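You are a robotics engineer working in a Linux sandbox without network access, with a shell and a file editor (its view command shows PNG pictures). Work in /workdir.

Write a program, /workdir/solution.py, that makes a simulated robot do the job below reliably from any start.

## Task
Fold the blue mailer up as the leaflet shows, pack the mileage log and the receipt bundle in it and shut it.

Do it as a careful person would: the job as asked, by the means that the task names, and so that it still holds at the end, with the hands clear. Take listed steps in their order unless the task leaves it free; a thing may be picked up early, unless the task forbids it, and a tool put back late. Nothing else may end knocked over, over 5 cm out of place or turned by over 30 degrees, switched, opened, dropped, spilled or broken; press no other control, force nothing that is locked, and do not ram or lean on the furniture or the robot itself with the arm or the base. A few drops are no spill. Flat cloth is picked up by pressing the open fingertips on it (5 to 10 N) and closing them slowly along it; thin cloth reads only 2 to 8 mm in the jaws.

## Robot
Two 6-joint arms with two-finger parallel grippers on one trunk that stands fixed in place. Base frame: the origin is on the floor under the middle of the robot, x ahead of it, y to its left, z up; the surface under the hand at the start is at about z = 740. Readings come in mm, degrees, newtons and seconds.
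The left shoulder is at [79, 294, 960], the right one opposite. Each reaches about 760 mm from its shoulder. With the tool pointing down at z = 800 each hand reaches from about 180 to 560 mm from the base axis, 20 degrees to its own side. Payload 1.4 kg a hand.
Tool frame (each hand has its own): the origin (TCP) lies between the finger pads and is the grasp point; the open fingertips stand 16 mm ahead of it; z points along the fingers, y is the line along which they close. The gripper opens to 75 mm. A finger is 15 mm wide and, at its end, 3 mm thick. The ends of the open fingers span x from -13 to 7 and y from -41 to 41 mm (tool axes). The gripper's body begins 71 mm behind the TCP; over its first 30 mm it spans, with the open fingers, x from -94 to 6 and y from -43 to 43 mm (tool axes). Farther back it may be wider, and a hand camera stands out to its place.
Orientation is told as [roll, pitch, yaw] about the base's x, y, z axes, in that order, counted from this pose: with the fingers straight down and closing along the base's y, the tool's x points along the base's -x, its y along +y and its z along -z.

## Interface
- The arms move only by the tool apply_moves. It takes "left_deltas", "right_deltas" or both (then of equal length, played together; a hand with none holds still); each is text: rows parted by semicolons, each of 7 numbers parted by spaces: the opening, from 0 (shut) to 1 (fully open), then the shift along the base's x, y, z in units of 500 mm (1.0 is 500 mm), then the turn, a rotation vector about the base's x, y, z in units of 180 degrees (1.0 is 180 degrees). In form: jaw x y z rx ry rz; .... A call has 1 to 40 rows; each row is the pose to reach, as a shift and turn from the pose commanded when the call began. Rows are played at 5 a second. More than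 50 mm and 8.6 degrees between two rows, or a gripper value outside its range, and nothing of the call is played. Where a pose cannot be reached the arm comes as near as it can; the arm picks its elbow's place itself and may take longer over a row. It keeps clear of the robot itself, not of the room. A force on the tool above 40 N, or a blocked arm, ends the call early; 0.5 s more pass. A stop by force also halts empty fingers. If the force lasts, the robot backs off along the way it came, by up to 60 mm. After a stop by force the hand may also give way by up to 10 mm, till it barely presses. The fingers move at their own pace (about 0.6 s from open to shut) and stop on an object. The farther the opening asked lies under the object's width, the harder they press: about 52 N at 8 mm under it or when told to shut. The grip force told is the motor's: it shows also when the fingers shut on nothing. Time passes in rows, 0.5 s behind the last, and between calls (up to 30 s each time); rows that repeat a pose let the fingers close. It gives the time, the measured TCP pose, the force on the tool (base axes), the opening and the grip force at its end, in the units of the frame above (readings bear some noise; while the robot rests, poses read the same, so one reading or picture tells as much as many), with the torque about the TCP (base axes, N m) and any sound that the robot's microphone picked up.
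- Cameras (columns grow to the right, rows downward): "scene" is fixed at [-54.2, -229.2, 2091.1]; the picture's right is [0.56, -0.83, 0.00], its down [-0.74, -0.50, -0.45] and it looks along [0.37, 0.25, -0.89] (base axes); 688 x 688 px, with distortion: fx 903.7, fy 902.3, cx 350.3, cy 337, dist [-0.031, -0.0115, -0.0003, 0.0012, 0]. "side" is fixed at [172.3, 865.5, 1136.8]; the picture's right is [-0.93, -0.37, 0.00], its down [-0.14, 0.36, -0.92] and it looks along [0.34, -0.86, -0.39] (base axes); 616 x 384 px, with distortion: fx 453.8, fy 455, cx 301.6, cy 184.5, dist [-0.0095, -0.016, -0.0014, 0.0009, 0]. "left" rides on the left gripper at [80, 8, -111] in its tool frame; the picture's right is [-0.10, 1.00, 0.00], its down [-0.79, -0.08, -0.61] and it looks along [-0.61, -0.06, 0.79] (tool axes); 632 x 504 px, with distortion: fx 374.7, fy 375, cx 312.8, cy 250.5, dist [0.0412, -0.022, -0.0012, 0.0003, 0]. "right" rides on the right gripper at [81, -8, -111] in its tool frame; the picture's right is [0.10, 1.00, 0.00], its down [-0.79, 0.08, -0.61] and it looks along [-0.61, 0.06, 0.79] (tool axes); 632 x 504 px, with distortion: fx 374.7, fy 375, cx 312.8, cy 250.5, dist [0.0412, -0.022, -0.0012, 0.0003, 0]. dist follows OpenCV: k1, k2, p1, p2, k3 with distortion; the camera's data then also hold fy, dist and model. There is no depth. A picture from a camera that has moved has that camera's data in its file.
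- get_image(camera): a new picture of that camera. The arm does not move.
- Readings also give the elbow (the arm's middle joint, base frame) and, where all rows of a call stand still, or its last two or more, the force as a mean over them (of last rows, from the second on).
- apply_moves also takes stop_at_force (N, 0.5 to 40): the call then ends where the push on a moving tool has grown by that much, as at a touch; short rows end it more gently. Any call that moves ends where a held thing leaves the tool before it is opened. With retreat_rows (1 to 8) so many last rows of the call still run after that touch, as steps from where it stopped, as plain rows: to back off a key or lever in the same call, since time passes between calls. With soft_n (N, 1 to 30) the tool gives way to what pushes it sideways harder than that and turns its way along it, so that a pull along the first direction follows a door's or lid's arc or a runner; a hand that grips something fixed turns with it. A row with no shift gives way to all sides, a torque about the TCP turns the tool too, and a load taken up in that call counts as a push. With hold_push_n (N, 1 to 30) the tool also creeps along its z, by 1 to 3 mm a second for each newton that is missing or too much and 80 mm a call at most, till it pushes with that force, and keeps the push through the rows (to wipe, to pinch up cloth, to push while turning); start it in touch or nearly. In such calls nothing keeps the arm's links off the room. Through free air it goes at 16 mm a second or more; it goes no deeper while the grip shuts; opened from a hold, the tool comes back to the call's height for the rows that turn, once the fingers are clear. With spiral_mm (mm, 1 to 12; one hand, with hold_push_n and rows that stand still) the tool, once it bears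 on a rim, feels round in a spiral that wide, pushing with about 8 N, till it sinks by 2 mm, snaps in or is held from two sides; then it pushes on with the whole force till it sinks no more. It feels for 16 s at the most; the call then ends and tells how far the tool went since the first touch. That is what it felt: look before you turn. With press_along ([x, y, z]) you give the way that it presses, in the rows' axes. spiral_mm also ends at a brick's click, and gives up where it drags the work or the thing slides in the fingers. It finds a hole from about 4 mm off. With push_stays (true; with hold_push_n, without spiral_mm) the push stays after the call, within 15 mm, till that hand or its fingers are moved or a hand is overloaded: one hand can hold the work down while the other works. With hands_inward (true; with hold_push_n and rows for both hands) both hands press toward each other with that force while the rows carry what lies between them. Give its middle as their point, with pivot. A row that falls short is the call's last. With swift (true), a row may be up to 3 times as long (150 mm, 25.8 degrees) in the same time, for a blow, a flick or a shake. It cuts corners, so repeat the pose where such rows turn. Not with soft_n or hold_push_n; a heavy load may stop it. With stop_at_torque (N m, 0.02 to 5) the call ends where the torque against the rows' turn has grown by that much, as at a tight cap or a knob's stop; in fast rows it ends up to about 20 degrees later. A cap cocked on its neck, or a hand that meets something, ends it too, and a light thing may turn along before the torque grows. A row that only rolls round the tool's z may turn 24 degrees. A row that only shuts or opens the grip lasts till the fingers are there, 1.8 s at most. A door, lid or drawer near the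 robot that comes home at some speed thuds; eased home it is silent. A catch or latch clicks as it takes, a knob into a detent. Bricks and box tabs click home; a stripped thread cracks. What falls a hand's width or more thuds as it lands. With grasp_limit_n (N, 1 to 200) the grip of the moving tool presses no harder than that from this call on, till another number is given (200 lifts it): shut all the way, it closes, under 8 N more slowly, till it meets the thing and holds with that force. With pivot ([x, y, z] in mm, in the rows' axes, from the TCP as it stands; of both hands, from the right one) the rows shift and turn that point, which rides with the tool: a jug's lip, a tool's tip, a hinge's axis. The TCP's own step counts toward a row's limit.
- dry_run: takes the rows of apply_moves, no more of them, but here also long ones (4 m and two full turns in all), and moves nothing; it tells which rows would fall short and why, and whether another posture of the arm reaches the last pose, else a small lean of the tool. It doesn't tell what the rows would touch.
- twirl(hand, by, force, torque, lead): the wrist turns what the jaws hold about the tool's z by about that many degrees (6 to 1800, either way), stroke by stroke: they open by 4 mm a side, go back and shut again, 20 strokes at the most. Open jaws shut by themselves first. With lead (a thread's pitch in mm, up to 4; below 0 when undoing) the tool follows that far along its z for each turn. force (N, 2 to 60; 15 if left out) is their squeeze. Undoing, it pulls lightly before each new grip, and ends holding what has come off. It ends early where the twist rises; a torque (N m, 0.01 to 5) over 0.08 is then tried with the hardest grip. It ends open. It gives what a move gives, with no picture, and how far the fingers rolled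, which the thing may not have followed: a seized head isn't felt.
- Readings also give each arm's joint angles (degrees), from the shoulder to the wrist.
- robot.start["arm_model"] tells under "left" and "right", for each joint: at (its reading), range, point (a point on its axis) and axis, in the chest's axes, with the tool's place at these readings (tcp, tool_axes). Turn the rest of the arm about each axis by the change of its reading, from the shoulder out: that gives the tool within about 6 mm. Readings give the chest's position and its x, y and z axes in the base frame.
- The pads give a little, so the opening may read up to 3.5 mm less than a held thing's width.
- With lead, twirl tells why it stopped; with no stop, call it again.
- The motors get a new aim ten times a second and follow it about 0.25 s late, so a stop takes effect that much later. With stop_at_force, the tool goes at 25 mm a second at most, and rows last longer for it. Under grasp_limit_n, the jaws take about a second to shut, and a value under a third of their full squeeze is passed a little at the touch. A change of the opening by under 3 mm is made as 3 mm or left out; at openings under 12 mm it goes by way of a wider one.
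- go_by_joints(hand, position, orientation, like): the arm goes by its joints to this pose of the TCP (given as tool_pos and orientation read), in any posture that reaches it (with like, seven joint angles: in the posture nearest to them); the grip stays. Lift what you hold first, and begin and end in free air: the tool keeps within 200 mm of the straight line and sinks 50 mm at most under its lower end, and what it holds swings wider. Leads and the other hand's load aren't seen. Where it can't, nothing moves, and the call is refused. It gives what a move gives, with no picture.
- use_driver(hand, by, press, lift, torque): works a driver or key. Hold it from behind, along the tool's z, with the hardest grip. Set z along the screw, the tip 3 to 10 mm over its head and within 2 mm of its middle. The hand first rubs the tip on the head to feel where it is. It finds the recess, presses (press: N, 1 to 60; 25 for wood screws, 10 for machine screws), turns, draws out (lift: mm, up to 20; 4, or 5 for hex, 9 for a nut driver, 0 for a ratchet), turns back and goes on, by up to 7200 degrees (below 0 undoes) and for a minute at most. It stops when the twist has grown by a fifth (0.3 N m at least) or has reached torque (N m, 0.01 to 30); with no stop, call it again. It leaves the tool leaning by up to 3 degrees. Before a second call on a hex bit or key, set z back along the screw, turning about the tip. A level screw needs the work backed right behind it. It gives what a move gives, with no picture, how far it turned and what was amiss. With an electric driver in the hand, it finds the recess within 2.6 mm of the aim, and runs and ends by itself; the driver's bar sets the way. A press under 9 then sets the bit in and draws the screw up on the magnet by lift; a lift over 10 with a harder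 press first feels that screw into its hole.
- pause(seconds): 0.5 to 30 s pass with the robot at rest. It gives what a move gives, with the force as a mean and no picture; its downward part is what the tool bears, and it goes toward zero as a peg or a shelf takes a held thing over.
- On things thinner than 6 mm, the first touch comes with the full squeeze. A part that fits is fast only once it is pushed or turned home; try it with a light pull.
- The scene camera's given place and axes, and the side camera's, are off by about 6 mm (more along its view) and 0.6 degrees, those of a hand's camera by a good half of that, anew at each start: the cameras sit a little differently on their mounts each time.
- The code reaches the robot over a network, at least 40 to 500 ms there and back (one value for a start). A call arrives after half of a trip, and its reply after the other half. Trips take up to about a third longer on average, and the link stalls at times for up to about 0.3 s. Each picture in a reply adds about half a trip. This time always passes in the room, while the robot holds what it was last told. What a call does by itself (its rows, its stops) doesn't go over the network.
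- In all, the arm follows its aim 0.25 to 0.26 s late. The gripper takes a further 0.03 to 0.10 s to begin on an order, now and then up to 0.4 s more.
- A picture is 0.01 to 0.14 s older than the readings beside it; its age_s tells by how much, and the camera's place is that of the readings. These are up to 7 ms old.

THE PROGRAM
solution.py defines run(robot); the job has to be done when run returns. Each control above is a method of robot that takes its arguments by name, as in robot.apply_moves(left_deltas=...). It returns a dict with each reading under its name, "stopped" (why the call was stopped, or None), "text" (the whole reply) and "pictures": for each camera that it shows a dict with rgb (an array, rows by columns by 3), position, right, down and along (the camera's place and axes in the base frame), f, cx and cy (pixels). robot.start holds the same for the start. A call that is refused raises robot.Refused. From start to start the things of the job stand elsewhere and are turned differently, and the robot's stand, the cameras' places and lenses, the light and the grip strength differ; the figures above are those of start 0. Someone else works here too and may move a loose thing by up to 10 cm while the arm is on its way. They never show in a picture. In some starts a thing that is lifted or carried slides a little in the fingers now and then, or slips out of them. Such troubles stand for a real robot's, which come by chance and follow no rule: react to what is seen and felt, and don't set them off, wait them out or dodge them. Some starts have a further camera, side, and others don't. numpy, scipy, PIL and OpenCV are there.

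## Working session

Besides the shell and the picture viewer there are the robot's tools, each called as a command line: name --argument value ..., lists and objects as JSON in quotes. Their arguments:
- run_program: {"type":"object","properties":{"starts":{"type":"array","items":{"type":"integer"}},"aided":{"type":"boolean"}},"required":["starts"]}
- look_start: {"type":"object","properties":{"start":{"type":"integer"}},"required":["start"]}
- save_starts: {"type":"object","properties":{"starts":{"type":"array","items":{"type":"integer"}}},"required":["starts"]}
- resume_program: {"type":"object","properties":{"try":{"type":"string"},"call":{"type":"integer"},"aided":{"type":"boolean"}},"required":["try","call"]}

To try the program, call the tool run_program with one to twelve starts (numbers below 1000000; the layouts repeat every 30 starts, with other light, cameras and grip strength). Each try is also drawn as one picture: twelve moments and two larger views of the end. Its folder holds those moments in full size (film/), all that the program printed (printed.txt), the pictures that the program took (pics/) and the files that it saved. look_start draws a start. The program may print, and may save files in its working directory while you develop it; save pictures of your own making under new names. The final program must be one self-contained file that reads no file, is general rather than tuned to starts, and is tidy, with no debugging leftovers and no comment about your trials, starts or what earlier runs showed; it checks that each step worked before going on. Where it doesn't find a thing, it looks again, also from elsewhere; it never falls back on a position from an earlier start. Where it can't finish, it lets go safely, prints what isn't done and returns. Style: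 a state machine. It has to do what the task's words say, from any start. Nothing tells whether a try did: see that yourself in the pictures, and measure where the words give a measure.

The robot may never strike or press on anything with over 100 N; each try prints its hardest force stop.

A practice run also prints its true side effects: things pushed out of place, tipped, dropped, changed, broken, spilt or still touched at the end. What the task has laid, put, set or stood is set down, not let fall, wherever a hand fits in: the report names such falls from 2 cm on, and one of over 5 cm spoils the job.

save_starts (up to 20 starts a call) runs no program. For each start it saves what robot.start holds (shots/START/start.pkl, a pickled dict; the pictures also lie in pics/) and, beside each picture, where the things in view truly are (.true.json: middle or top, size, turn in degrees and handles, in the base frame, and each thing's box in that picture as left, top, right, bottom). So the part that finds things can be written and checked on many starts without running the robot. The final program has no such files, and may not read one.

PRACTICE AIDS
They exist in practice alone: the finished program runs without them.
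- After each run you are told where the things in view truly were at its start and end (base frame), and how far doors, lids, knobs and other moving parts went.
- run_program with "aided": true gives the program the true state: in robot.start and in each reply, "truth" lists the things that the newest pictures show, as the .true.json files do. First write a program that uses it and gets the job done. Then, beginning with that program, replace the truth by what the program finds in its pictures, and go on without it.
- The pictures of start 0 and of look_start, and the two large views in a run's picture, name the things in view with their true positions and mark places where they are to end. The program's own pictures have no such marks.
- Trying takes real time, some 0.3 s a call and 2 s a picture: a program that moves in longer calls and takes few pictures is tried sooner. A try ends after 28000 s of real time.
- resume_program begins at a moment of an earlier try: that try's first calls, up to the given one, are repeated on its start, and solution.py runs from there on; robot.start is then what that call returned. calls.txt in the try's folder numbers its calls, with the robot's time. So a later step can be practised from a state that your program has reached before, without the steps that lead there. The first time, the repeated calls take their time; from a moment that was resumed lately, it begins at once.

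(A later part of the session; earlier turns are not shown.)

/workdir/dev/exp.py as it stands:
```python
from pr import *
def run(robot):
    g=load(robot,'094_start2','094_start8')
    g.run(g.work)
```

```bash
cd /workdir; cat runs/102_start2/log.txt | tail -5; cat >> dev/pr.py <<'E'
Item.__new__.__defaults__=(None,None)
E
```

```text
  File "/workdir/dev/pr.py", line 17, in load
    d=pickle.load(open(f,'rb'))[0]
      ~~~~~~~~~~~^^^^^^^^^^^^^^
TypeError: Item.__new__() missing 2 required positional arguments: 'tint' and 'patches'
```

resume_program --try "094_start2" --call 210 --aided true

```text
start 2: the program ran to its end; ended at 769 s after 147 calls; force stops 0; side effects: none; picture: runs/103_start2/film.png
truly, at the start (base frame, mm): blue mailer middle [271.0, 93.0, 741.0], turned -75.0 degrees; mileage log middle [469.0, -384.0, 752.0], turned -115.0 degrees; blue mailer inside top [275.0, 94.0, 743.0], turned -75.0 degrees; receipt bundle middle [381.0, -336.0, 752.0], turned -124.0 degrees; blue mailer front wall middle [200.0, 74.0, 741.0], turned to 0.0 degrees (shut 90.0, open 0.0); blue mailer right outer wall middle [301.0, -14.0, 741.0], turned to -0.0 degrees (shut 90.0, open 0.0); blue mailer back wall middle [343.0, 112.0, 741.0], turned to -0.0 degrees (shut 90.0, open 0.0); blue mailer right front ear middle [228.0, -23.0, 741.0], turned to -0.0 degrees (shut 90.0, open 0.0); blue mailer right back ear middle [368.0, 15.0, 741.0], turned to 0.0 degrees (shut 90.0, open 0.0); blue mailer right wall top middle [309.0, -44.0, 741.0], turned to -0.0 degrees (shut 90.0, open 0.0); blue mailer right inner wall middle [316.0, -73.0, 741.0], turned to -0.0 degrees (shut 90.0, open 0.0); blue mailer left outer wall middle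 [242.0, 200.0, 741.0], turned to -0.0 degrees (shut 90.0, open 0.0); blue mailer left front ear middle [175.0, 170.0, 741.0], turned to -0.0 degrees (shut 90.0, open 0.0); blue mailer left back ear middle [315.0, 208.0, 741.0], turned to 0.0 degrees (shut 90.0, open 0.0); blue mailer lid middle [413.0, 131.0, 741.0], turned to -0.0 degrees (shut 90.0, open 0.0); blue mailer right lid wing middle [437.0, 43.0, 741.0], turned to 0.0 degrees (shut 90.0, open 0.0)
truly, at the end (base frame, mm): blue mailer middle [414.0, 130.0, 741.0], turned -84.0 degrees; mileage log middle [423.0, 134.0, 751.0], turned 95.0 degrees; receipt bundle middle [412.0, 139.0, 767.0], turned -84.0 degrees; records tray middle [425.0, -360.0, 745.0], turned -119.0 degrees; blue mailer left wall top middle [405.0, 210.0, 797.0], turned to 90.5 degrees (shut 90.0, open 0.0); blue mailer left outer wall middle [405.0, 213.0, 769.0], turned to 89.5 degrees (shut 90.0, open 0.0); blue mailer left lid wing middle [407.0, 201.0, 775.0], turned to 91.5 degrees (shut 90.0, open 0.0); blue mailer lid middle [414.0, 130.0, 794.0], turned to 91.5 degrees (shut 90.0, open 0.0); blue mailer front wall middle [367.0, 125.0, 769.0], turned to 89.1 degrees (shut 90.0, open 0.0); blue mailer tuck flap middle [370.0, 125.0, 768.0], turned to 88.0 degrees (shut 90.0, open 0.0); blue mailer back wall middle [459.0, 135.0, 769.0], turned to 91.4 degrees (shut 90.0, open 0.0); blue mailer right lid wing middle [422.0, 60.0, 775.0], turned to 94.0 degrees (shut 90.0, open 0.0); blue mailer right wall top middle [422.0, 50.0, 796.0], turned to 94.7 degrees (shut 90.0, open 0.0); blue mailer right inner wall middle [422.0, 54.0, 769.0], turned to 84.5 degrees (shut 90.0, open 0.0); blue mailer right outer wall middle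 [422.0, 47.0, 769.0], turned to 89.5 degrees (shut 90.0, open 0.0)
truly, parts that move: blue mailer front wall turns from 90 (shut) to 0 (open) degrees: 0 at the start, 0 to 91.4 on the way, 89.1 at the end; blue mailer right outer wall turns from 90 (shut) to 0 (open) degrees: -0 at the start, -0 to 89.5 on the way, 89.5 at the end; blue mailer back wall turns from 90 (shut) to 0 (open) degrees: -0 at the start, -0 to 91.4 on the way, 91.4 at the end; blue mailer right front ear turns from 90 (shut) to 0 (open) degrees: -0 at the start, -0 to 89.4 on the way, 89.4 at the end; blue mailer right back ear turns from 90 (shut) to 0 (open) degrees: 0 at the start, 0 to 89.4 on the way, 89.4 at the end; blue mailer right wall top turns from 90 (shut) to 0 (open) degrees: -0 at the start, -0 to 94.9 on the way, 94.7 at the end; blue mailer right inner wall turns from 90 (shut) to 0 (open) degrees: -0 at the start, -0 to 84.5 on the way, 84.5 at the end; blue mailer left outer wall turns from 90 (shut) to 0 (open) degrees: -0 at the start, -0 to 89.5 on the way, 89.5 at the end
```

```bash
cd /workdir; W=200 ./ll
```

```text
== 103_start2
loaded 094_start2 pre_log 0.4
  item 46 scene mileage [-12.3   4.3   0. ]  in box 
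  item 47 right mileage [ 7.  -3.1  0. ]  in box 
  held 50 mileage moved [ 1. -0. -0.] truth in new frame [ 3.2 -0.1 -3.8] 
  item 51 right mileage [-8.1  1.2  0. ]  in box [10.8  3.8 11. ]
[log]531 
  item 53 scene receipt [-9.3  2.4  0. ]  in box 
  item 54 right receipt [-3.4 -0.2  0. ]  in box 
  held 57 receipt moved [ 5.  0. -0.] truth in new frame [ 3.3  0.4 -8.8] 
  item 58 right receipt [ 7.1 -0.   0. ]  in box [ 0.4  9.  27. ]
[bundle]561 [rwing]602 [tuck]627 [lwing]681 [shut]769 
The mailer is folded, packed and shut.
```

```bash
cd /workdir; printf 'from dv import *\ndef run(robot):\n    Dev(robot).run()\n' > dev/exp.py; cp -r src dev/src_104; df -h /workdir | tail -1; du -sh runs
```

```text
/dev/vda        252G  6.2G   75G   8% /
4.5G	runs
```

run_program --starts '[5,6,9,11,14,15,16,17]' --aided true

```text
start 5: the program ran to its end; ended at 859 s after 371 calls; force stops 0; side effects: none; picture: runs/104_start5/film.png
truly, at the start (base frame, mm): blue mailer middle [296.0, 148.0, 741.0], turned -56.0 degrees; mileage log middle [379.0, -169.0, 752.0], turned -4.0 degrees; blue mailer inside top [300.0, 150.0, 743.0], turned -56.0 degrees; receipt bundle middle [365.0, -268.0, 752.0], turned -13.0 degrees; blue mailer front wall middle [236.0, 107.0, 741.0], turned to 0.0 degrees (shut 90.0, open 0.0); blue mailer right outer wall middle [359.0, 57.0, 741.0], turned to -0.0 degrees (shut 90.0, open 0.0); blue mailer back wall middle [358.0, 190.0, 741.0], turned to -0.0 degrees (shut 90.0, open 0.0); blue mailer right front ear middle [293.0, 25.0, 741.0], turned to -0.0 degrees (shut 90.0, open 0.0); blue mailer right back ear middle [413.0, 107.0, 741.0], turned to 0.0 degrees (shut 90.0, open 0.0); blue mailer right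 wall top middle [377.0, 31.0, 741.0], turned to -0.0 degrees (shut 90.0, open 0.0); blue mailer left outer wall middle [234.0, 240.0, 741.0], turned to -0.0 degrees (shut 90.0, open 0.0); blue mailer right inner wall middle [394.0, 7.0, 741.0], turned to -0.0 degrees (shut 90.0, open 0.0); blue mailer left front ear middle [180.0, 190.0, 741.0], turned to -0.0 degrees (shut 90.0, open 0.0); blue mailer left back ear middle [300.0, 272.0, 741.0], turned to 0.0 degrees (shut 90.0, open 0.0); blue mailer lid middle [417.0, 231.0, 741.0], turned to -0.0 degrees (shut 90.0, open 0.0); blue mailer right lid wing middle [469.0, 155.0, 741.0], turned to 0.0 degrees (shut 90.0, open 0.0)
truly, at the end (base frame, mm): blue mailer middle [362.0, 134.0, 741.0], turned -78.0 degrees; mileage log middle [373.0, 137.0, 751.0], turned 99.0 degrees; blue mailer inside top [366.0, 135.0, 743.0], turned -78.0 degrees; receipt bundle middle [368.0, 138.0, 767.0], turned 103.0 degrees; blue mailer left wall top middle [345.0, 212.0, 796.0], turned to 91.9 degrees (shut 90.0, open 0.0); blue mailer left outer wall middle [344.0, 216.0, 769.0], turned to 89.5 degrees (shut 90.0, open 0.0); blue mailer left front ear middle [319.0, 207.0, 768.0], turned to 89.4 degrees (shut 90.0, open 0.0); blue mailer left inner wall middle [346.0, 209.0, 770.0], turned to 87.3 degrees (shut 90.0, open 0.0); blue mailer left lid wing middle [348.0, 203.0, 775.0], turned to 94.8 degrees (shut 90.0, open 0.0); blue mailer left back ear middle [370.0, 218.0, 767.0], turned to 89.4 degrees (shut 90.0, open 0.0); records tray middle [372.0, -219.0, 745.0], turned -8.0 degrees; blue mailer lid middle [363.0, 134.0, 794.0], turned to 91.5 degrees (shut 90.0, open 0.0); blue mailer front wall middle [316.0, 124.0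, 769.0], turned to 89.1 degrees (shut 90.0, open 0.0); blue mailer tuck flap middle [319.0, 125.0, 768.0], turned to 88.1 degrees (shut 90.0, open 0.0); blue mailer back wall middle [407.0, 144.0, 769.0], turned to 91.3 degrees (shut 90.0, open 0.0); blue mailer right wall top middle [380.0, 56.0, 796.0], turned to 94.6 degrees (shut 90.0, open 0.0)
truly, parts that move: blue mailer front wall turns from 90 (shut) to 0 (open) degrees: 0 at the start, -0.2 to 104 on the way, 89.1 at the end; blue mailer right outer wall turns from 90 (shut) to 0 (open) degrees: -0 at the start, -0.5 to 90.5 on the way, 89.5 at the end; blue mailer back wall turns from 90 (shut) to 0 (open) degrees: -0 at the start, -0.3 to 154.9 on the way, 91.3 at the end; blue mailer right front ear turns from 90 (shut) to 0 (open) degrees: -0 at the start, -0 to 157.3 on the way, 89.4 at the end; blue mailer right back ear turns from 90 (shut) to 0 (open) degrees: 0 at the start, -58 to 156.6 on the way, 89.4 at the end; blue mailer right wall top turns from 90 (shut) to 0 (open) degrees: -0 at the start, -0 to 99.4 on the way, 94.6 at the end; blue mailer left outer wall turns from 90 (shut) to 0 (open) degrees: -0 at the start, -3.6 to 90.4 on the way, 89.5 at the end; blue mailer right inner wall turns from 90 (shut) to 0 (open) degrees: -0 at the start, -0 to 110.6 on the way, 84.7 at the end

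start 6: the program ran to its end; ended at 756 s after 378 calls; force stops 0; side effects: none; picture: runs/104_start6/film.png
truly, at the start (base frame, mm): blue mailer middle [276.0, 177.0, 741.0], turned -83.0 degrees; mileage log middle [407.0, -218.0, 752.0], turned 10.0 degrees; blue mailer inside top [280.0, 177.0, 743.0], turned -83.0 degrees; receipt bundle middle [417.0, -318.0, 752.0], turned 1.0 degrees; blue mailer right outer wall middle [290.0, 66.0, 741.0], turned to -0.0 degrees (shut 90.0, open 0.0); blue mailer right back ear middle [360.0, 87.0, 741.0], turned to 0.0 degrees (shut 90.0, open 0.0); blue mailer back wall middle [349.0, 186.0, 741.0], turned to -0.0 degrees (shut 90.0, open 0.0); blue mailer right wall top middle [294.0, 36.0, 741.0], turned to -0.0 degrees (shut 90.0, open 0.0); blue mailer right front ear middle [216.0, 68.0, 741.0], turned to -0.0 degrees (shut 90.0, open 0.0); blue mailer front wall middle [203.0, 167.0, 741.0], turned to 0.0 degrees (shut 90.0, open 0.0); blue mailer right inner wall middle [297.0, 6.0, 741.0], turned to -0.0 degrees (shut 90.0, open 0.0); blue mailer right lid wing middle [433.0, 104.0, 741.0], turned to 0.0 degrees (shut 90.0, open 0.0); blue mailer lid middle [421.0, 195.0, 741.0], turned to -0.0 degrees (shut 90.0, open 0.0); blue mailer left back ear middle [335.0, 285.0, 741.0], turned to 0.0 degrees (shut 90.0, open 0.0); blue mailer left outer wall middle [262.0, 287.0, 741.0], turned to -0.0 degrees (shut 90.0, open 0.0); blue mailer left front ear middle [191.0, 267.0, 741.0], turned to -0.0 degrees (shut 90.0, open 0.0)
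truly, at the end (base frame, mm): blue mailer middle [359.0, 135.0, 741.0], turned -76.0 degrees; mileage log middle [375.0, 133.0, 751.0], turned 100.0 degrees; receipt bundle middle [367.0, 145.0, 767.0], turned 104.0 degrees; blue mailer left wall top middle [339.0, 213.0, 796.0], turned to 91.9 degrees (shut 90.0, open 0.0); blue mailer left outer wall middle [338.0, 216.0, 769.0], turned to 89.5 degrees (shut 90.0, open 0.0); blue mailer left front ear middle [313.0, 206.0, 768.0], turned to 89.4 degrees (shut 90.0, open 0.0); blue mailer left inner wall middle [340.0, 209.0, 770.0], turned to 87.3 degrees (shut 90.0, open 0.0); blue mailer left back ear middle [364.0, 219.0, 767.0], turned to 89.4 degrees (shut 90.0, open 0.0); blue mailer left lid wing middle [343.0, 204.0, 775.0], turned to 93.4 degrees (shut 90.0, open 0.0); records tray middle [412.0, -268.0, 745.0], turned 6.0 degrees; blue mailer lid middle [359.0, 135.0, 794.0], turned to 91.5 degrees (shut 90.0, open 0.0); blue mailer front wall middle [313.0, 124.0, 769.0], turned to 89.1 degrees (shut 90.0, open 0.0); blue mailer tuck flap middle [316.0, 124.0, 768.0], turned to 88.0 degrees (shut 90.0, open 0.0); blue mailer back wall middle [403.0, 146.0, 769.0], turned to 91.4 degrees (shut 90.0, open 0.0); blue mailer right wall top middle [378.0, 57.0, 796.0], turned to 94.8 degrees (shut 90.0, open 0.0); blue mailer right inner wall middle [377.0, 61.0, 769.0], turned to 84.5 degrees (shut 90.0, open 0.0)
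truly, parts that move: blue mailer right outer wall turns from 90 (shut) to 0 (open) degrees: -0 at the start, -0.7 to 90.5 on the way, 89.5 at the end; blue mailer right back ear turns from 90 (shut) to 0 (open) degrees: 0 at the start, -60.1 to 155.9 on the way, 89.4 at the end; blue mailer back wall turns from 90 (shut) to 0 (open) degrees: -0 at the start, -0.2 to 154.1 on the way, 91.4 at the end; blue mailer right wall top turns from 90 (shut) to 0 (open) degrees: -0 at the start, -0 to 99.4 on the way, 94.8 at the end; blue mailer right front ear turns from 90 (shut) to 0 (open) degrees: -0 at the start, -0 to 156.8 on the way, 89.4 at the end; blue mailer front wall turns from 90 (shut) to 0 (open) degrees: 0 at the start, 0 to 105.1 on the way, 89.1 at the end; blue mailer right inner wall turns from 90 (shut) to 0 (open) degrees: -0 at the start, -0.2 to 111.2 on the way, 84.5 at the end; blue mailer right lid wing turns from 90 (shut) to 0 (open) degrees: 0 at the start, 0 to 154.7 on the way, 91.3 at the end

start 9: the program ran to its end; ended at 100 s after 78 calls; force stops 0; side effects: none; picture: runs/104_start9/film.png
truly, at the start (base frame, mm): blue mailer middle [334.0, 235.0, 741.0], turned -114.0 degrees; mileage log middle [305.0, -260.0, 752.0], turned -172.0 degrees; blue mailer inside top [337.0, 234.0, 743.0], turned -114.0 degrees; receipt bundle middle [298.0, -160.0, 752.0], turned 179.0 degrees; blue mailer front wall middle [266.0, 265.0, 741.0], turned to 0.0 degrees (shut 90.0, open 0.0); blue mailer back wall middle [402.0, 205.0, 741.0], turned to -0.0 degrees (shut 90.0, open 0.0); blue mailer left outer wall middle [378.0, 337.0, 741.0], turned to -0.0 degrees (shut 90.0, open 0.0); blue mailer right outer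 wall middle [289.0, 134.0, 741.0], turned to -0.0 degrees (shut 90.0, open 0.0); blue mailer left front ear middle [308.0, 356.0, 741.0], turned to -0.0 degrees (shut 90.0, open 0.0); blue mailer right front ear middle [227.0, 173.0, 741.0], turned to -0.0 degrees (shut 90.0, open 0.0); blue mailer left back ear middle [440.0, 298.0, 741.0], turned to 0.0 degrees (shut 90.0, open 0.0); blue mailer right back ear middle [360.0, 115.0, 741.0], turned to 0.0 degrees (shut 90.0, open 0.0); blue mailer left wall top middle [391.0, 365.0, 741.0], turned to -0.0 degrees (shut 90.0, open 0.0); blue mailer right wall top middle [277.0, 105.0, 741.0], turned to -0.0 degrees (shut 90.0, open 0.0); blue mailer lid middle [468.0, 176.0, 741.0], turned to -0.0 degrees (shut 90.0, open 0.0); blue mailer left inner wall middle [403.0, 393.0, 741.0], turned to -0.0 degrees (shut 90.0, open 0.0)
truly, at the end (base frame, mm): blue mailer middle [334.0, 235.0, 741.0], turned -114.0 degrees; mileage log middle [305.0, -260.0, 752.0], turned -172.0 degrees; blue mailer inside top [337.0, 234.0, 743.0], turned -114.0 degrees; receipt bundle middle [298.0, -160.0, 752.0], turned 179.0 degrees; blue mailer left front ear middle [308.0, 356.0, 741.0], turned to -0.0 degrees (shut 90.0, open 0.0); blue mailer left wall top middle [391.0, 365.0, 741.0], turned to -0.0 degrees (shut 90.0, open 0.0); blue mailer left outer wall middle [378.0, 337.0, 741.0], turned to -0.0 degrees (shut 90.0, open 0.0); blue mailer left inner wall middle [403.0, 393.0, 741.0], turned to -0.0 degrees (shut 90.0, open 0.0); blue mailer front wall middle [266.0, 265.0, 741.0], turned to 0.0 degrees (shut 90.0, open 0.0); records tray middle [302.0, -210.0, 745.0], turned -176.0 degrees; blue mailer left back ear middle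 [440.0, 298.0, 741.0], turned to 0.0 degrees (shut 90.0, open 0.0); blue mailer right front ear middle [227.0, 173.0, 741.0], turned to -0.0 degrees (shut 90.0, open 0.0); blue mailer back wall middle [402.0, 205.0, 741.0], turned to -0.0 degrees (shut 90.0, open 0.0); blue mailer left lid wing middle [505.0, 260.0, 741.0], turned to 0.0 degrees (shut 90.0, open 0.0); blue mailer right outer wall middle [289.0, 134.0, 741.0], turned to -0.0 degrees (shut 90.0, open 0.0); blue mailer right wall top middle [277.0, 105.0, 741.0], turned to -0.0 degrees (shut 90.0, open 0.0)
truly, parts that move: blue mailer front wall turns from 90 (shut) to 0 (open) degrees: 0 at the start, 0 to 0 on the way, 0 at the end; blue mailer back wall turns from 90 (shut) to 0 (open) degrees: -0 at the start, -0 to -0 on the way, -0 at the end; blue mailer left outer wall turns from 90 (shut) to 0 (open) degrees: -0 at the start, -0 to -0 on the way, -0 at the end; blue mailer right outer wall turns from 90 (shut) to 0 (open) degrees: -0 at the start, -0 to -0 on the way, -0 at the end; blue mailer left front ear turns from 90 (shut) to 0 (open) degrees: -0 at the start, -0 to -0 on the way, -0 at the end; blue mailer right front ear turns from 90 (shut) to 0 (open) degrees: -0 at the start, -0 to -0 on the way, -0 at the end; blue mailer left back ear turns from 90 (shut) to 0 (open) degrees: 0 at the start, 0 to 0 on the way, 0 at the end; blue mailer right back ear turns from 90 (shut) to 0 (open) degrees: 0 at the start, 0 to 0 on the way, 0 at the end

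start 11: the program ran to its end; ended at 849 s after 358 calls; force stops 0; side effects: none; picture: runs/104_start11/film.png
truly, at the start (base frame, mm): blue mailer middle [358.0, 183.0, 741.0], turned -57.0 degrees; mileage log middle [468.0, -152.0, 752.0], turned 28.0 degrees; blue mailer inside top [361.0, 185.0, 743.0], turned -57.0 degrees; receipt bundle middle [508.0, -244.0, 752.0], turned 19.0 degrees; blue mailer front wall middle [296.0, 142.0, 741.0], turned to 0.0 degrees (shut 90.0, open 0.0); blue mailer right front ear middle [352.0, 60.0, 741.0], turned to -0.0 degrees (shut 90.0, open 0.0); blue mailer left front ear middle [243.0, 227.0, 741.0], turned to -0.0 degrees (shut 90.0, open 0.0); blue mailer right outer wall middle [419.0, 90.0, 741.0], turned to -0.0 degrees (shut 90.0, open 0.0); blue mailer left outer wall middle [297.0, 276.0, 741.0], turned to -0.0 degrees (shut 90.0, open 0.0); blue mailer back wall middle [420.0, 224.0, 741.0], turned to -0.0 degrees (shut 90.0, open 0.0); blue mailer right wall top middle [436.0, 64.0, 741.0], turned to -0.0 degrees (shut 90.0, open 0.0); blue mailer left wall top middle [280.0, 301.0, 741.0], turned to -0.0 degrees (shut 90.0, open 0.0); blue mailer right back ear middle [473.0, 139.0, 741.0], turned to 0.0 degrees (shut 90.0, open 0.0); blue mailer left back ear middle [364.0, 306.0, 741.0], turned to 0.0 degrees (shut 90.0, open 0.0); blue mailer right inner wall middle [452.0, 39.0, 741.0], turned to -0.0 degrees (shut 90.0, open 0.0); blue mailer left inner wall middle [264.0, 327.0, 741.0], turned to -0.0 degrees (shut 90.0, open 0.0)
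truly, at the end (base frame, mm): blue mailer middle [396.0, 142.0, 741.0], turned -81.0 degrees; mileage log middle [402.0, 148.0, 751.0], turned 99.0 degrees; blue mailer inside top [400.0, 142.0, 743.0], turned -81.0 degrees; receipt bundle middle [404.0, 143.0, 767.0], turned 100.0 degrees; blue mailer left wall top middle [384.0, 221.0, 796.0], turned to 91.3 degrees (shut 90.0, open 0.0); blue mailer left front ear middle [357.0, 217.0, 768.0], turned to 89.4 degrees (shut 90.0, open 0.0); blue mailer left outer wall middle [383.0, 224.0, 769.0], turned to 89.5 degrees (shut 90.0, open 0.0); blue mailer left inner wall middle [384.0, 217.0, 770.0], turned to 87.9 degrees (shut 90.0, open 0.0); blue mailer left lid wing middle [387.0, 211.0, 775.0], turned to 95.3 degrees (shut 90.0, open 0.0); blue mailer left back ear middle [409.0, 225.0, 767.0], turned to 89.4 degrees (shut 90.0, open 0.0); blue mailer lid middle [397.0, 142.0, 794.0], turned to 91.5 degrees (shut 90.0, open 0.0); blue mailer front wall middle [350.0, 134.0, 769.0], turned to 89.1 degrees (shut 90.0, open 0.0); blue mailer tuck flap middle [353.0, 135.0, 768.0], turned to 88.0 degrees (shut 90.0, open 0.0); blue mailer back wall middle [442.0, 149.0, 769.0], turned to 91.4 degrees (shut 90.0, open 0.0); records tray middle [488.0, -198.0, 745.0], turned 24.0 degrees; blue mailer right wall top middle [409.0, 63.0, 796.0], turned to 94.8 degrees (shut 90.0, open 0.0)
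truly, parts that move: blue mailer front wall turns from 90 (shut) to 0 (open) degrees: 0 at the start, 0 to 105 on the way, 89.1 at the end; blue mailer right front ear turns from 90 (shut) to 0 (open) degrees: -0 at the start, -0 to 156.8 on the way, 89.4 at the end; blue mailer left front ear turns from 90 (shut) to 0 (open) degrees: -0 at the start, -1.2 to 160.1 on the way, 89.4 at the end; blue mailer right outer wall turns from 90 (shut) to 0 (open) degrees: -0 at the start, -0.3 to 90.4 on the way, 89.5 at the end; blue mailer left outer wall turns from 90 (shut) to 0 (open) degrees: -0 at the start, -3.6 to 90.5 on the way, 89.5 at the end; blue mailer back wall turns from 90 (shut) to 0 (open) degrees: -0 at the start, -0.2 to 153.2 on the way, 91.4 at the end; blue mailer right wall top turns from 90 (shut) to 0 (open) degrees: -0 at the start, -0 to 99.3 on the way, 94.8 at the end; blue mailer left wall top turns from 90 (shut) to 0 (open) degrees: -0 at the start, -0.2 to 99.1 on the way, 91.3 at the end

start 14: the program ran to its end; ended at 779 s after 358 calls; force stops 0; side effects: none; picture: runs/104_start14/film.png
truly, at the start (base frame, mm): blue mailer middle [242.0, 129.0, 741.0], turned -105.0 degrees; mileage log middle [301.0, -246.0, 752.0], turned 58.0 degrees; blue mailer inside top [246.0, 128.0, 743.0], turned -105.0 degrees; receipt bundle middle [381.0, -306.0, 752.0], turned 49.0 degrees; blue mailer right back ear middle [286.0, 14.0, 741.0], turned to 0.0 degrees (shut 90.0, open 0.0); blue mailer right outer wall middle [214.0, 22.0, 741.0], turned to -0.0 degrees (shut 90.0, open 0.0); blue mailer right wall top middle [206.0, -8.0, 741.0], turned to -0.0 degrees (shut 90.0, open 0.0); blue mailer back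 wall middle [314.0, 110.0, 741.0], turned to -0.0 degrees (shut 90.0, open 0.0); blue mailer right lid wing middle [360.0, 3.0, 741.0], turned to 0.0 degrees (shut 90.0, open 0.0); blue mailer right inner wall middle [198.0, -37.0, 741.0], turned to -0.0 degrees (shut 90.0, open 0.0); blue mailer right front ear middle [146.0, 51.0, 741.0], turned to -0.0 degrees (shut 90.0, open 0.0); blue mailer lid middle [384.0, 92.0, 741.0], turned to -0.0 degrees (shut 90.0, open 0.0); blue mailer front wall middle [171.0, 148.0, 741.0], turned to 0.0 degrees (shut 90.0, open 0.0); records tray middle [341.0, -276.0, 745.0], turned 54.0 degrees; blue mailer left back ear middle [338.0, 208.0, 741.0], turned to 0.0 degrees (shut 90.0, open 0.0); blue mailer tuck flap middle [450.0, 74.0, 741.0], turned to -0.0 degrees (shut 90.0, open 0.0)
truly, at the end (base frame, mm): blue mailer middle [357.0, 139.0, 741.0], turned -76.0 degrees; mileage log middle [374.0, 131.0, 751.0], turned 104.0 degrees; receipt bundle middle [373.0, 144.0, 767.0], turned 103.0 degrees; records tray middle [341.0, -276.0, 745.0], turned 54.0 degrees; blue mailer left wall top middle [338.0, 217.0, 797.0], turned to 89.5 degrees (shut 90.0, open 0.0); blue mailer left outer wall middle [337.0, 220.0, 769.0], turned to 89.5 degrees (shut 90.0, open 0.0); blue mailer left inner wall middle [339.0, 213.0, 770.0], turned to 89.8 degrees (shut 90.0, open 0.0); blue mailer left lid wing middle [341.0, 209.0, 775.0], turned to 89.9 degrees (shut 90.0, open 0.0); blue mailer lid middle [358.0, 139.0, 794.0], turned to 91.4 degrees (shut 90.0, open 0.0); blue mailer front wall middle [312.0, 127.0, 769.0], turned to 89.1 degrees (shut 90.0, open 0.0); blue mailer tuck flap middle [315.0, 128.0, 768.0], turned to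 88.1 degrees (shut 90.0, open 0.0); blue mailer back wall middle [402.0, 150.0, 769.0], turned to 91.4 degrees (shut 90.0, open 0.0); blue mailer right wall top middle [377.0, 61.0, 796.0], turned to 94.8 degrees (shut 90.0, open 0.0); blue mailer right lid wing middle [376.0, 69.0, 775.0], turned to 89.3 degrees (shut 90.0, open 0.0); blue mailer right inner wall middle [376.0, 65.0, 769.0], turned to 84.5 degrees (shut 90.0, open 0.0); blue mailer right front ear middle [350.0, 55.0, 768.0], turned to 89.4 degrees (shut 90.0, open 0.0)
truly, parts that move: blue mailer right back ear turns from 90 (shut) to 0 (open) degrees: 0 at the start, -67.4 to 156.6 on the way, 89.4 at the end; blue mailer right outer wall turns from 90 (shut) to 0 (open) degrees: -0 at the start, -1.1 to 90.5 on the way, 89.5 at the end; blue mailer right wall top turns from 90 (shut) to 0 (open) degrees: -0 at the start, -0 to 99.2 on the way, 94.8 at the end; blue mailer back wall turns from 90 (shut) to 0 (open) degrees: -0 at the start, -0.2 to 157.2 on the way, 91.4 at the end; blue mailer right lid wing turns from 90 (shut) to 0 (open) degrees: 0 at the start, 0 to 152.3 on the way, 89.3 at the end; blue mailer right inner wall turns from 90 (shut) to 0 (open) degrees: -0 at the start, -2.2 to 110.2 on the way, 84.5 at the end; blue mailer right front ear turns from 90 (shut) to 0 (open) degrees: -0 at the start, -0 to 157.4 on the way, 89.4 at the end; blue mailer lid turns from 90 (shut) to 0 (open) degrees: -0 at the start, -2.8 to 91.5 on the way, 91.4 at the end

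start 15: the program ran to its end; ended at 723 s after 339 calls; force stops 0; side effects: none; picture: runs/104_start15/film.png
truly, at the start (base frame, mm): blue mailer middle [291.0, 132.0, 741.0], turned -111.0 degrees; mileage log middle [395.0, -170.0, 752.0], turned -111.0 degrees; blue mailer inside top [295.0, 131.0, 743.0], turned -111.0 degrees; receipt bundle middle [305.0, -128.0, 752.0], turned -120.0 degrees; blue mailer left back ear middle [395.0, 200.0, 741.0], turned to 0.0 degrees (shut 90.0, open 0.0); blue mailer left outer wall middle [331.0, 236.0, 741.0], turned to -0.0 degrees (shut 90.0, open 0.0); blue mailer left wall top middle [342.0, 265.0, 741.0], turned to -0.0 degrees (shut 90.0, open 0.0); blue mailer left inner wall middle [352.0, 293.0, 741.0], turned to -0.0 degrees (shut 90.0, open 0.0); blue mailer left lid wing middle [461.0, 166.0, 741.0], turned to 0.0 degrees (shut 90.0, open 0.0); blue mailer left front ear middle [259.0, 251.0, 741.0], turned to -0.0 degrees (shut 90.0, open 0.0); records tray middle [350.0, -149.0, 745.0], turned -115.0 degrees; blue mailer back wall middle [361.0, 106.0, 741.0], turned to -0.0 degrees (shut 90.0, open 0.0); blue mailer lid middle [428.0, 80.0, 741.0], turned to -0.0 degrees (shut 90.0, open 0.0); blue mailer front wall middle [222.0, 158.0, 741.0], turned to 0.0 degrees (shut 90.0, open 0.0); blue mailer right inner wall middle [231.0, -29.0, 741.0], turned to -0.0 degrees (shut 90.0, open 0.0); blue mailer right back ear middle [324.0, 13.0, 741.0], turned to 0.0 degrees (shut 90.0, open 0.0)
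truly, at the end (base frame, mm): blue mailer middle [347.0, 133.0, 742.0], turned -93.0 degrees; mileage log middle [395.0, -170.0, 752.0], turned -111.0 degrees; blue mailer inside top [351.0, 133.0, 743.0], turned -93.0 degrees; receipt bundle middle [305.0, -128.0, 752.0], turned -120.0 degrees; blue mailer left lid wing middle [401.0, 222.0, 841.0], turned to -0.1 degrees (shut 90.0, open 0.0); blue mailer left wall top middle [351.0, 213.0, 796.0], turned to 92.9 degrees (shut 90.0, open 0.0); blue mailer left outer wall middle [351.0, 216.0, 769.0], turned to 89.5 degrees (shut 90.0, open 0.0); blue mailer left inner wall middle [351.0, 209.0, 769.0], turned to 86.3 degrees (shut 90.0, open 0.0); blue mailer tuck flap middle [398.0, 130.0, 910.0], turned to 0.2 degrees (shut 90.0, open 0.0); blue mailer lid middle [396.0, 130.0, 841.0], turned to -1.1 degrees (shut 90.0, open 0.0); blue mailer front wall middle [300.0, 136.0, 769.0], turned to 89.3 degrees (shut 90.0, open 0.0); records tray middle [350.0, -149.0, 745.0], turned -115.0 degrees; blue mailer back wall middle [394.0, 130.0, 769.0], turned to 89.1 degrees (shut 90.0, open 0.0); blue mailer right wall top middle [342.0, 53.0, 796.0], turned to 95.0 degrees (shut 90.0, open 0.0); blue mailer right inner wall middle [342.0, 57.0, 769.0], turned to 84.2 degrees (shut 90.0, open 0.0); blue mailer right lid wing middle [390.0, 39.0, 841.0], turned to 1.0 degrees (shut 90.0, open 0.0)
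truly, parts that move: blue mailer left back ear turns from 90 (shut) to 0 (open) degrees: 0 at the start, -59.1 to 150.8 on the way, 89.4 at the end; blue mailer left outer wall turns from 90 (shut) to 0 (open) degrees: -0 at the start, -2.2 to 90.5 on the way, 89.5 at the end; blue mailer left wall top turns from 90 (shut) to 0 (open) degrees: -0 at the start, -1.8 to 99.4 on the way, 92.9 at the end; blue mailer left inner wall turns from 90 (shut) to 0 (open) degrees: -0 at the start, -0 to 109.3 on the way, 86.3 at the end; blue mailer left lid wing turns from 90 (shut) to 0 (open) degrees: 0 at the start, -0.1 to 5.6 on the way, -0.1 at the end; blue mailer left front ear turns from 90 (shut) to 0 (open) degrees: -0 at the start, -0 to 156.1 on the way, 89.4 at the end; blue mailer back wall turns from 90 (shut) to 0 (open) degrees: -0 at the start, -0.4 to 153.8 on the way, 89.1 at the end; blue mailer lid turns from 90 (shut) to 0 (open) degrees: -0 at the start, -1.5 to 3.9 on the way, -1.1 at the end

start 16: the program ran to its end; ended at 834 s after 353 calls; force stops 0; side effects: none; picture: runs/104_start16/film.png
truly, at the start (base frame, mm): blue mailer middle [379.0, -19.0, 741.0], turned -63.0 degrees; mileage log middle [396.0, -375.0, 752.0], turned 102.0 degrees; blue mailer inside top [382.0, -17.0, 743.0], turned -63.0 degrees; receipt bundle middle [495.0, -360.0, 752.0], turned 93.0 degrees; blue mailer left front ear middle [269.0, 37.0, 741.0], turned to -0.0 degrees (shut 90.0, open 0.0); blue mailer front wall middle [313.0, -53.0, 741.0], turned to 0.0 degrees (shut 90.0, open 0.0); blue mailer left outer wall middle [328.0, 80.0, 741.0], turned to -0.0 degrees (shut 90.0, open 0.0); blue mailer left wall top middle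 [314.0, 107.0, 741.0], turned to -0.0 degrees (shut 90.0, open 0.0); blue mailer left inner wall middle [301.0, 134.0, 741.0], turned to -0.0 degrees (shut 90.0, open 0.0); blue mailer left back ear middle [398.0, 103.0, 741.0], turned to 0.0 degrees (shut 90.0, open 0.0); blue mailer back wall middle [445.0, 14.0, 741.0], turned to -0.0 degrees (shut 90.0, open 0.0); blue mailer right front ear middle [360.0, -141.0, 741.0], turned to -0.0 degrees (shut 90.0, open 0.0); blue mailer right outer wall middle [429.0, -118.0, 741.0], turned to -0.0 degrees (shut 90.0, open 0.0); blue mailer left lid wing middle [468.0, 129.0, 741.0], turned to 0.0 degrees (shut 90.0, open 0.0); blue mailer right wall top middle [443.0, -146.0, 741.0], turned to -0.0 degrees (shut 90.0, open 0.0); blue mailer right back ear middle [489.0, -75.0, 741.0], turned to 0.0 degrees (shut 90.0, open 0.0)
truly, at the end (base frame, mm): blue mailer middle [395.0, 134.0, 741.0], turned -82.0 degrees; mileage log middle [404.0, 138.0, 751.0], turned -78.0 degrees; blue mailer inside top [398.0, 135.0, 743.0], turned -82.0 degrees; receipt bundle middle [398.0, 136.0, 767.0], turned 99.0 degrees; records tray middle [446.0, -367.0, 745.0], turned 98.0 degrees; blue mailer left wall top middle [383.0, 214.0, 796.0], turned to 91.9 degrees (shut 90.0, open 0.0); blue mailer left front ear middle [356.0, 210.0, 768.0], turned to 89.4 degrees (shut 90.0, open 0.0); blue mailer left outer wall middle [382.0, 217.0, 769.0], turned to 89.5 degrees (shut 90.0, open 0.0); blue mailer left inner wall middle [383.0, 210.0, 770.0], turned to 87.4 degrees (shut 90.0, open 0.0); blue mailer left lid wing middle [386.0, 204.0, 775.0], turned to 96.4 degrees (shut 90.0, open 0.0); blue mailer left back ear middle [408.0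, 217.0, 767.0], turned to 89.4 degrees (shut 90.0, open 0.0); blue mailer lid middle [395.0, 134.0, 794.0], turned to 91.5 degrees (shut 90.0, open 0.0); blue mailer front wall middle [348.0, 127.0, 769.0], turned to 89.1 degrees (shut 90.0, open 0.0); blue mailer tuck flap middle [351.0, 128.0, 768.0], turned to 88.0 degrees (shut 90.0, open 0.0); blue mailer back wall middle [440.0, 141.0, 769.0], turned to 91.4 degrees (shut 90.0, open 0.0); blue mailer right wall top middle [406.0, 55.0, 796.0], turned to 94.7 degrees (shut 90.0, open 0.0)
truly, parts that move: blue mailer left front ear turns from 90 (shut) to 0 (open) degrees: -0 at the start, -0 to 155.3 on the way, 89.4 at the end; blue mailer front wall turns from 90 (shut) to 0 (open) degrees: 0 at the start, 0 to 105.5 on the way, 89.1 at the end; blue mailer left outer wall turns from 90 (shut) to 0 (open) degrees: -0 at the start, -2.5 to 90.5 on the way, 89.5 at the end; blue mailer left wall top turns from 90 (shut) to 0 (open) degrees: -0 at the start, -0.8 to 98.4 on the way, 91.9 at the end; blue mailer left inner wall turns from 90 (shut) to 0 (open) degrees: -0 at the start, -0.1 to 111 on the way, 87.4 at the end; blue mailer left back ear turns from 90 (shut) to 0 (open) degrees: 0 at the start, -48.7 to 158.6 on the way, 89.4 at the end; blue mailer back wall turns from 90 (shut) to 0 (open) degrees: -0 at the start, -0.4 to 151.1 on the way, 91.4 at the end; blue mailer right front ear turns from 90 (shut) to 0 (open) degrees: -0 at the start, -0 to 157.1 on the way, 89.4 at the end

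start 17: the program ran to its end; ended at 718 s after 338 calls; force stops 0; side effects: none; picture: runs/104_start17/film.png
truly, at the start (base frame, mm): blue mailer middle [277.0, 133.0, 741.0], turned -118.0 degrees; mileage log middle [271.0, -155.0, 752.0], turned 58.0 degrees; blue mailer inside top [280.0, 131.0, 743.0], turned -118.0 degrees; receipt bundle middle [351.0, -214.0, 752.0], turned 49.0 degrees; records tray middle [311.0, -185.0, 745.0], turned 54.0 degrees; blue mailer back wall middle [342.0, 98.0, 741.0], turned to -0.0 degrees (shut 90.0, open 0.0); blue mailer left back ear middle [388.0, 187.0, 741.0], turned to 0.0 degrees (shut 90.0, open 0.0); blue mailer lid middle [405.0, 63.0, 741.0], turned to -0.0 degrees (shut 90.0, open 0.0); blue mailer left outer wall middle [329.0, 231.0, 741.0], turned to -0.0 degrees (shut 90.0, open 0.0); blue mailer front wall middle [212.0, 168.0, 741.0], turned to 0.0 degrees (shut 90.0, open 0.0); blue mailer right back ear middle [293.0, 11.0, 741.0], turned to 0.0 degrees (shut 90.0, open 0.0); blue mailer right outer wall middle [224.0, 35.0, 741.0], turned to -0.0 degrees (shut 90.0, open 0.0); blue mailer left lid wing middle [449.0, 144.0, 741.0], turned to 0.0 degrees (shut 90.0, open 0.0); blue mailer left wall top middle [344.0, 258.0, 741.0], turned to -0.0 degrees (shut 90.0, open 0.0); blue mailer right lid wing middle [362.0, -17.0, 741.0], turned to 0.0 degrees (shut 90.0, open 0.0); blue mailer left front ear middle [260.0, 255.0, 741.0], turned to -0.0 degrees (shut 90.0, open 0.0)
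truly, at the end (base frame, mm): blue mailer middle [391.0, 133.0, 741.0], turned -82.0 degrees; mileage log middle [399.0, 130.0, 751.0], turned 98.0 degrees; blue mailer inside top [395.0, 133.0, 743.0], turned -82.0 degrees; receipt bundle middle [394.0, 138.0, 767.0], turned 97.0 degrees; blue mailer left wall top middle [379.0, 212.0, 796.0], turned to 91.7 degrees (shut 90.0, open 0.0); blue mailer left front ear middle [352.0, 208.0, 768.0], turned to 89.4 degrees (shut 90.0, open 0.0); blue mailer left outer wall middle [379.0, 216.0, 769.0], turned to 89.5 degrees (shut 90.0, open 0.0); blue mailer left inner wall middle [380.0, 208.0, 770.0], turned to 87.5 degrees (shut 90.0, open 0.0); blue mailer left lid wing middle [382.0, 203.0, 775.0], turned to 95.0 degrees (shut 90.0, open 0.0); blue mailer left back ear middle [405.0, 216.0, 767.0], turned to 89.4 degrees (shut 90.0, open 0.0); records tray middle [311.0, -185.0, 745.0], turned 54.0 degrees; blue mailer lid middle [391.0, 133.0, 794.0], turned to 91.5 degrees (shut 90.0, open 0.0); blue mailer front wall middle [344.0, 126.0, 769.0], turned to 89.1 degrees (shut 90.0, open 0.0); blue mailer tuck flap middle [347.0, 126.0, 768.0], turned to 88.0 degrees (shut 90.0, open 0.0); blue mailer back wall middle [436.0, 140.0, 769.0], turned to 91.4 degrees (shut 90.0, open 0.0); mailer leaflet middle [634.0, 282.0, 873.0], turned -96.0 degrees
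truly, parts that move: blue mailer back wall turns from 90 (shut) to 0 (open) degrees: -0 at the start, -0.3 to 151.4 on the way, 91.4 at the end; blue mailer left back ear turns from 90 (shut) to 0 (open) degrees: 0 at the start, -45.7 to 157 on the way, 89.4 at the end; blue mailer lid turns from 90 (shut) to 0 (open) degrees: -0 at the start, -2.7 to 91.5 on the way, 91.5 at the end; blue mailer left outer wall turns from 90 (shut) to 0 (open) degrees: -0 at the start, -3.6 to 90.5 on the way, 89.5 at the end; blue mailer front wall turns from 90 (shut) to 0 (open) degrees: 0 at the start, 0 to 105.1 on the way, 89.1 at the end; blue mailer right back ear turns from 90 (shut) to 0 (open) degrees: 0 at the start, -45.6 to 159.7 on the way, 89.4 at the end; blue mailer right outer wall turns from 90 (shut) to 0 (open) degrees: -0 at the start, -2.1 to 90.4 on the way, 89.5 at the end; blue mailer left lid wing turns from 90 (shut) to 0 (open) degrees: 0 at the start, 0 to 161.3 on the way, 95 at the end
```

```bash
cd /workdir; W=220 ./ll | grep -v '^  flat\|^  seat\|^  item\|^  held' | awk '{printf "%s%s",(/^\[[a-z]/||/^\(click/)?"":"\n",$0}'; echo; grep -h '^  held\|in box \[' runs/104_*/log.txt | cut -c1-100
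```

```text
== 104_start11[bw]152 [fw]193 [lears]256 [lraise]286 [rbw]297 (click 328.3) [llock]338 [rears]419 [rraise]451 (click 496.3) [rlock]508 [log]569 [bundle]605 [rwing]652 [tuck]680 [lwing]742 [shut]848 
The mailer is folded, packed and shut.
== 104_start14[bw]144 [fw]182 [lears]241 [lraise]269 [rbw]278 (click 308.8) [llock]318 [rears]392 [rraise]420 (click 452.7) [rlock]464 [log]517 
!! bundle work work>work>pack>pick call 221 snap 56
[TROUBLE] t=529 box [342, 133, 742] -3 tilt 0 fw=89 l=-2 lfe=89 low=90 lwt=90 liw=90 row=90 rwt=95
Trouble in trying to pack the receipt bundle: the fingers do not have the receipt bundle[bundle]564 [rwing]607 [tuck]632 [lwing]688 [shut]779 
The mailer is folded, packed and shut.
== 104_start15
   >> 61.0 ["left hand out of reach, approached as far as the arm can: row 1 (row 1: the arm can't take that pose from this posture; short by 0.0 mm and 3.0 degree"]
!! bw take_hold take_hold>hold_base>take_by_slot call 29 snap 11
[TROUBLE] t=62 box [291, 131, 742] -20 tilt 0 
Trouble in trying to fold up the back wall: the fingertips slid out of the slot
   >> 94.2 ["left hand out of reach, approached as far as the arm can: row 1 (row 1: the arm can't take that pose from this posture; short by 0.0 mm and 4.0 degree"]
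   >> 114.5 ['heard: thud']
!! bw take_hold take_hold>hold_base>pinch_base>pinch call 56 snap 19
[TROUBLE] t=120 box [320, 144, 742] 41 tilt 0 rbe=1
Trouble in trying to fold up the back wall: the right fingers have shut on nothing[bw]254 [fw]294 [lears]355 [lraise]383 [rbw]393 (click 424.6) [llock]434 [rears]512 [rraise]542 (click 582.3) [rlock]594 
!! log work work>work>pack>pick call 265 snap 67
[TROUBLE] t=626 box [347, 133, 742] -3 tilt 0 l=-1 lbe=89 low=90 lwt=93 liw=86 rlw=1 row=90 rwt=95 riw=84
Trouble in trying to pack the mileage log: the mileage log is not where it was seen
!! log work work>work>pack>pick call 282 snap 77
[TROUBLE] t=649 box [347, 133, 742] -3 tilt 0 l=-1 lbe=89 low=90 lwt=93 liw=86 rlw=1 row=90 rwt=95 riw=84
Trouble in trying to pack the mileage log: the mileage log is not where it was seen
!! log work work>work>pack>pick call 299 snap 87
[TROUBLE] t=671 box [347, 133, 742] -3 tilt 0 bw=89 l=-1 low=90 lwt=93 liw=86 rlw=1 row=90 rwt=95 riw=84
Trouble in trying to pack the mileage log: the mileage log is not where it was seen
!! log work work>work>pack>pick call 316 snap 97
[TROUBLE] t=693 box [347, 133, 742] -3 tilt 0 bw=89 l=-1 low=90 lwt=93 liw=86 rlw=1 row=90 rwt=95 riw=84
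Trouble in trying to pack the mileage log: the mileage log is not where it was seen
!! log work work>work>pack>pick call 333 snap 107
[TROUBLE] t=715 box [347, 133, 742] -3 tilt 0 l=-1 lbe=89 low=90 lwt=93 liw=86 rlw=1 row=90 rwt=95 riw=84
Trouble in trying to pack the mileage log: the mileage log is not where it was seen
Not done: pack the mileage log, pack the receipt bundle, fold the right wing, fold the tuck flap, fold the left wing, shut the lid
== 104_start16[bw]151 [fw]192 [lears]254 [lraise]282 [rbw]293 (click 333.3) [llock]343 [rears]423 [rraise]453 (click 498.4) [rlock]510 [log]570 [bundle]606 [rwing]649 [tuck]677 [lwing]738 [shut]834 
The mailer is folded, packed and shut.
== 104_start17[bw]134 [fw]171 [lears]228 [lraise]254 [rbw]263 (click 290.7) [llock]299 [rears]370 [rraise]398 (click 430.1) [rlock]441 [log]489 [bundle]518 [rwing]556 [tuck]579 [lwing]632 [shut]718 
The mailer is folded, packed and shut.
== 104_start5
!! bw take_hold take_hold>hold_base>pinch_base>pinch call 35 snap 12
[TROUBLE] t=84 box [351, 155, 742] 49 tilt 0 rwt=1 riw=1
Trouble in trying to fold up the back wall: the right fingers have shut on nothing[bw]210 [fw]249 [lears]310 [lraise]338 [rbw]349 (click 379.2) [llock]388 [rears]464 [rraise]494 (click 533.3) [rlock]544 [log]598 [bundle]632 [rwing]676 [tuck]703 [lwing]761 [shut]859 
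The mailer is folded, packed and shut.
== 104_start6
   >> 57.9 ["left hand out of reach, approached as far as the arm can: row 1 (row 1: the arm can't take that pose from this posture; short by 0.0 mm and 4.0 degree"]
!! bw take_hold take_hold>hold_base>take_by_slot call 32 snap 11
[TROUBLE] t=59 box [275, 176, 742] 7 tilt 0 
Trouble in trying to fold up the back wall: the fingertips slid out of the slot[bw]168 [fw]204 [lears]260 [lraise]286 [rbw]295 (click 322.6) [llock]331 [rears]403 [rraise]430 (click 468.2) [rlock]479 [log]525 [bundle]555 [rwing]593 [tuck]616 [lwing]669 [shut]756 
The mailer is folded, packed and shut.
== 104_start9
!! bw take_hold take_hold>hold_base>take_by_slot>look>look call 24 snap 11
[TROUBLE] t=50 box [334, 235, 741] -24 tilt 0 
Trouble in trying to fold up the back wall: the left camera does not show the mailer where it should be
!! bw take_hold take_hold>hold_base>take_by_slot>look>look call 36 snap 18
[TROUBLE] t=61 box [334, 235, 741] -24 tilt 0 
Trouble in trying to fold up the back wall: the left camera does not show the mailer where it should be
!! bw take_hold take_hold>hold_base>take_by_slot>look>look call 48 snap 25
[TROUBLE] t=72 box [334, 235, 741] -24 tilt 0 
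Trouble in trying to fold up the back wall: the left camera does not show the mailer where it should be
!! bw take_hold take_hold>hold_base>take_by_slot>look>look call 60 snap 32
[TROUBLE] t=83 box [334, 235, 741] -24 tilt 0 
Trouble in trying to fold up the back wall: the left camera does not show the mailer where it should be
!! bw take_hold take_hold>hold_base>take_by_slot>look>look call 72 snap 39
[TROUBLE] t=94 box [334, 235, 741] -24 tilt 0 
Trouble in trying to fold up the back wall: the left camera does not show the mailer where it should be
Not done: fold up the back wall, fold up the front wall, turn in the left ears, raise the left side, right the back wall, lock the left side, turn in the right ears, raise the right side, lock the right side, pack the mi
  held 51 mileage moved [-7. -0. -0.] truth in new frame [-8.8  3.2 -2.7] 
  item 52 right mileage [-13.9  -0.8   0. ]  in box [ 7.6  7.4 11. ]
  held 58 receipt moved [-1.  0. -0.] truth in new frame [ 2.2 -3.9 -2.5] 
  item 59 right receipt [-0.5 -4.4  0. ]  in box [ 7.   0.4 27. ]
  held 51 mileage moved [25.  0. -0.] truth in new frame [12.9 -2.  -6.9] 
  item 52 right mileage [-21.    4.1   0. ]  in box [10.5 -9.5 11. ]
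  held 64 receipt moved [ 2. -0. -0.] truth in new frame [-0.1  1.6 -6.5] 
  item 65 right receipt [8.9 1.3 0. ]  in box [11.9  2.6 27. ]
  held 50 mileage moved [-13.   0.   0.] truth in new frame [-3.  -3.7 -4.9] 
  item 51 right mileage [ 4.7 -1.1  0. ]  in box [ 9.9  1.9 11. ]
  held 57 receipt moved [-0. -0. -0.] truth in new frame [ 1.7  4.  -6.9] 
  item 58 right receipt [6.3 5.2 0. ]  in box [ 2.9  1.3 27. ]
  held 50 mileage moved [11. -0. -0.] truth in new frame [16.   7.3 -6.6] 
  item 51 right mileage [7.9 2.5 0. ]  in box [ 7.3 -4.5 11. ]
  held 57 receipt moved [-1.  0. -0.] truth in new frame [ 1.7  7.6 -5.6] 
  item 58 right receipt [-6.9 -7.3  0. ]  in box [ 2.6  5.2 27. ]
  held 58 mileage moved [-0. -0. -0.] truth in new frame [ 2.1 -2.9 -1.7] 
  item 59 right mileage [-16.7   5.4   0. ]  in box [ 9.9  1.5 11. ]
  held 65 receipt moved [-1.  0. -0.] truth in new frame [ 1.1 -2.3 -2.5] 
  item 66 right receipt [ 4.5 -2.3  0. ]  in box [ 2.8  3.2 27. ]
  held 57 mileage moved [15. -0. -0.] truth in new frame [14.2 -2.6 -4.3] 
  item 58 right mileage [-5.6  4.5  0. ]  in box [11.4 -6.4 11. ]
  held 64 receipt moved [ 5.  0. -0.] truth in new frame [ 2.6  1.7 -5.6] 
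  item 65 right receipt [-4.9  2.9  0. ]  in box [ 5.6  8.3 27. ]
```

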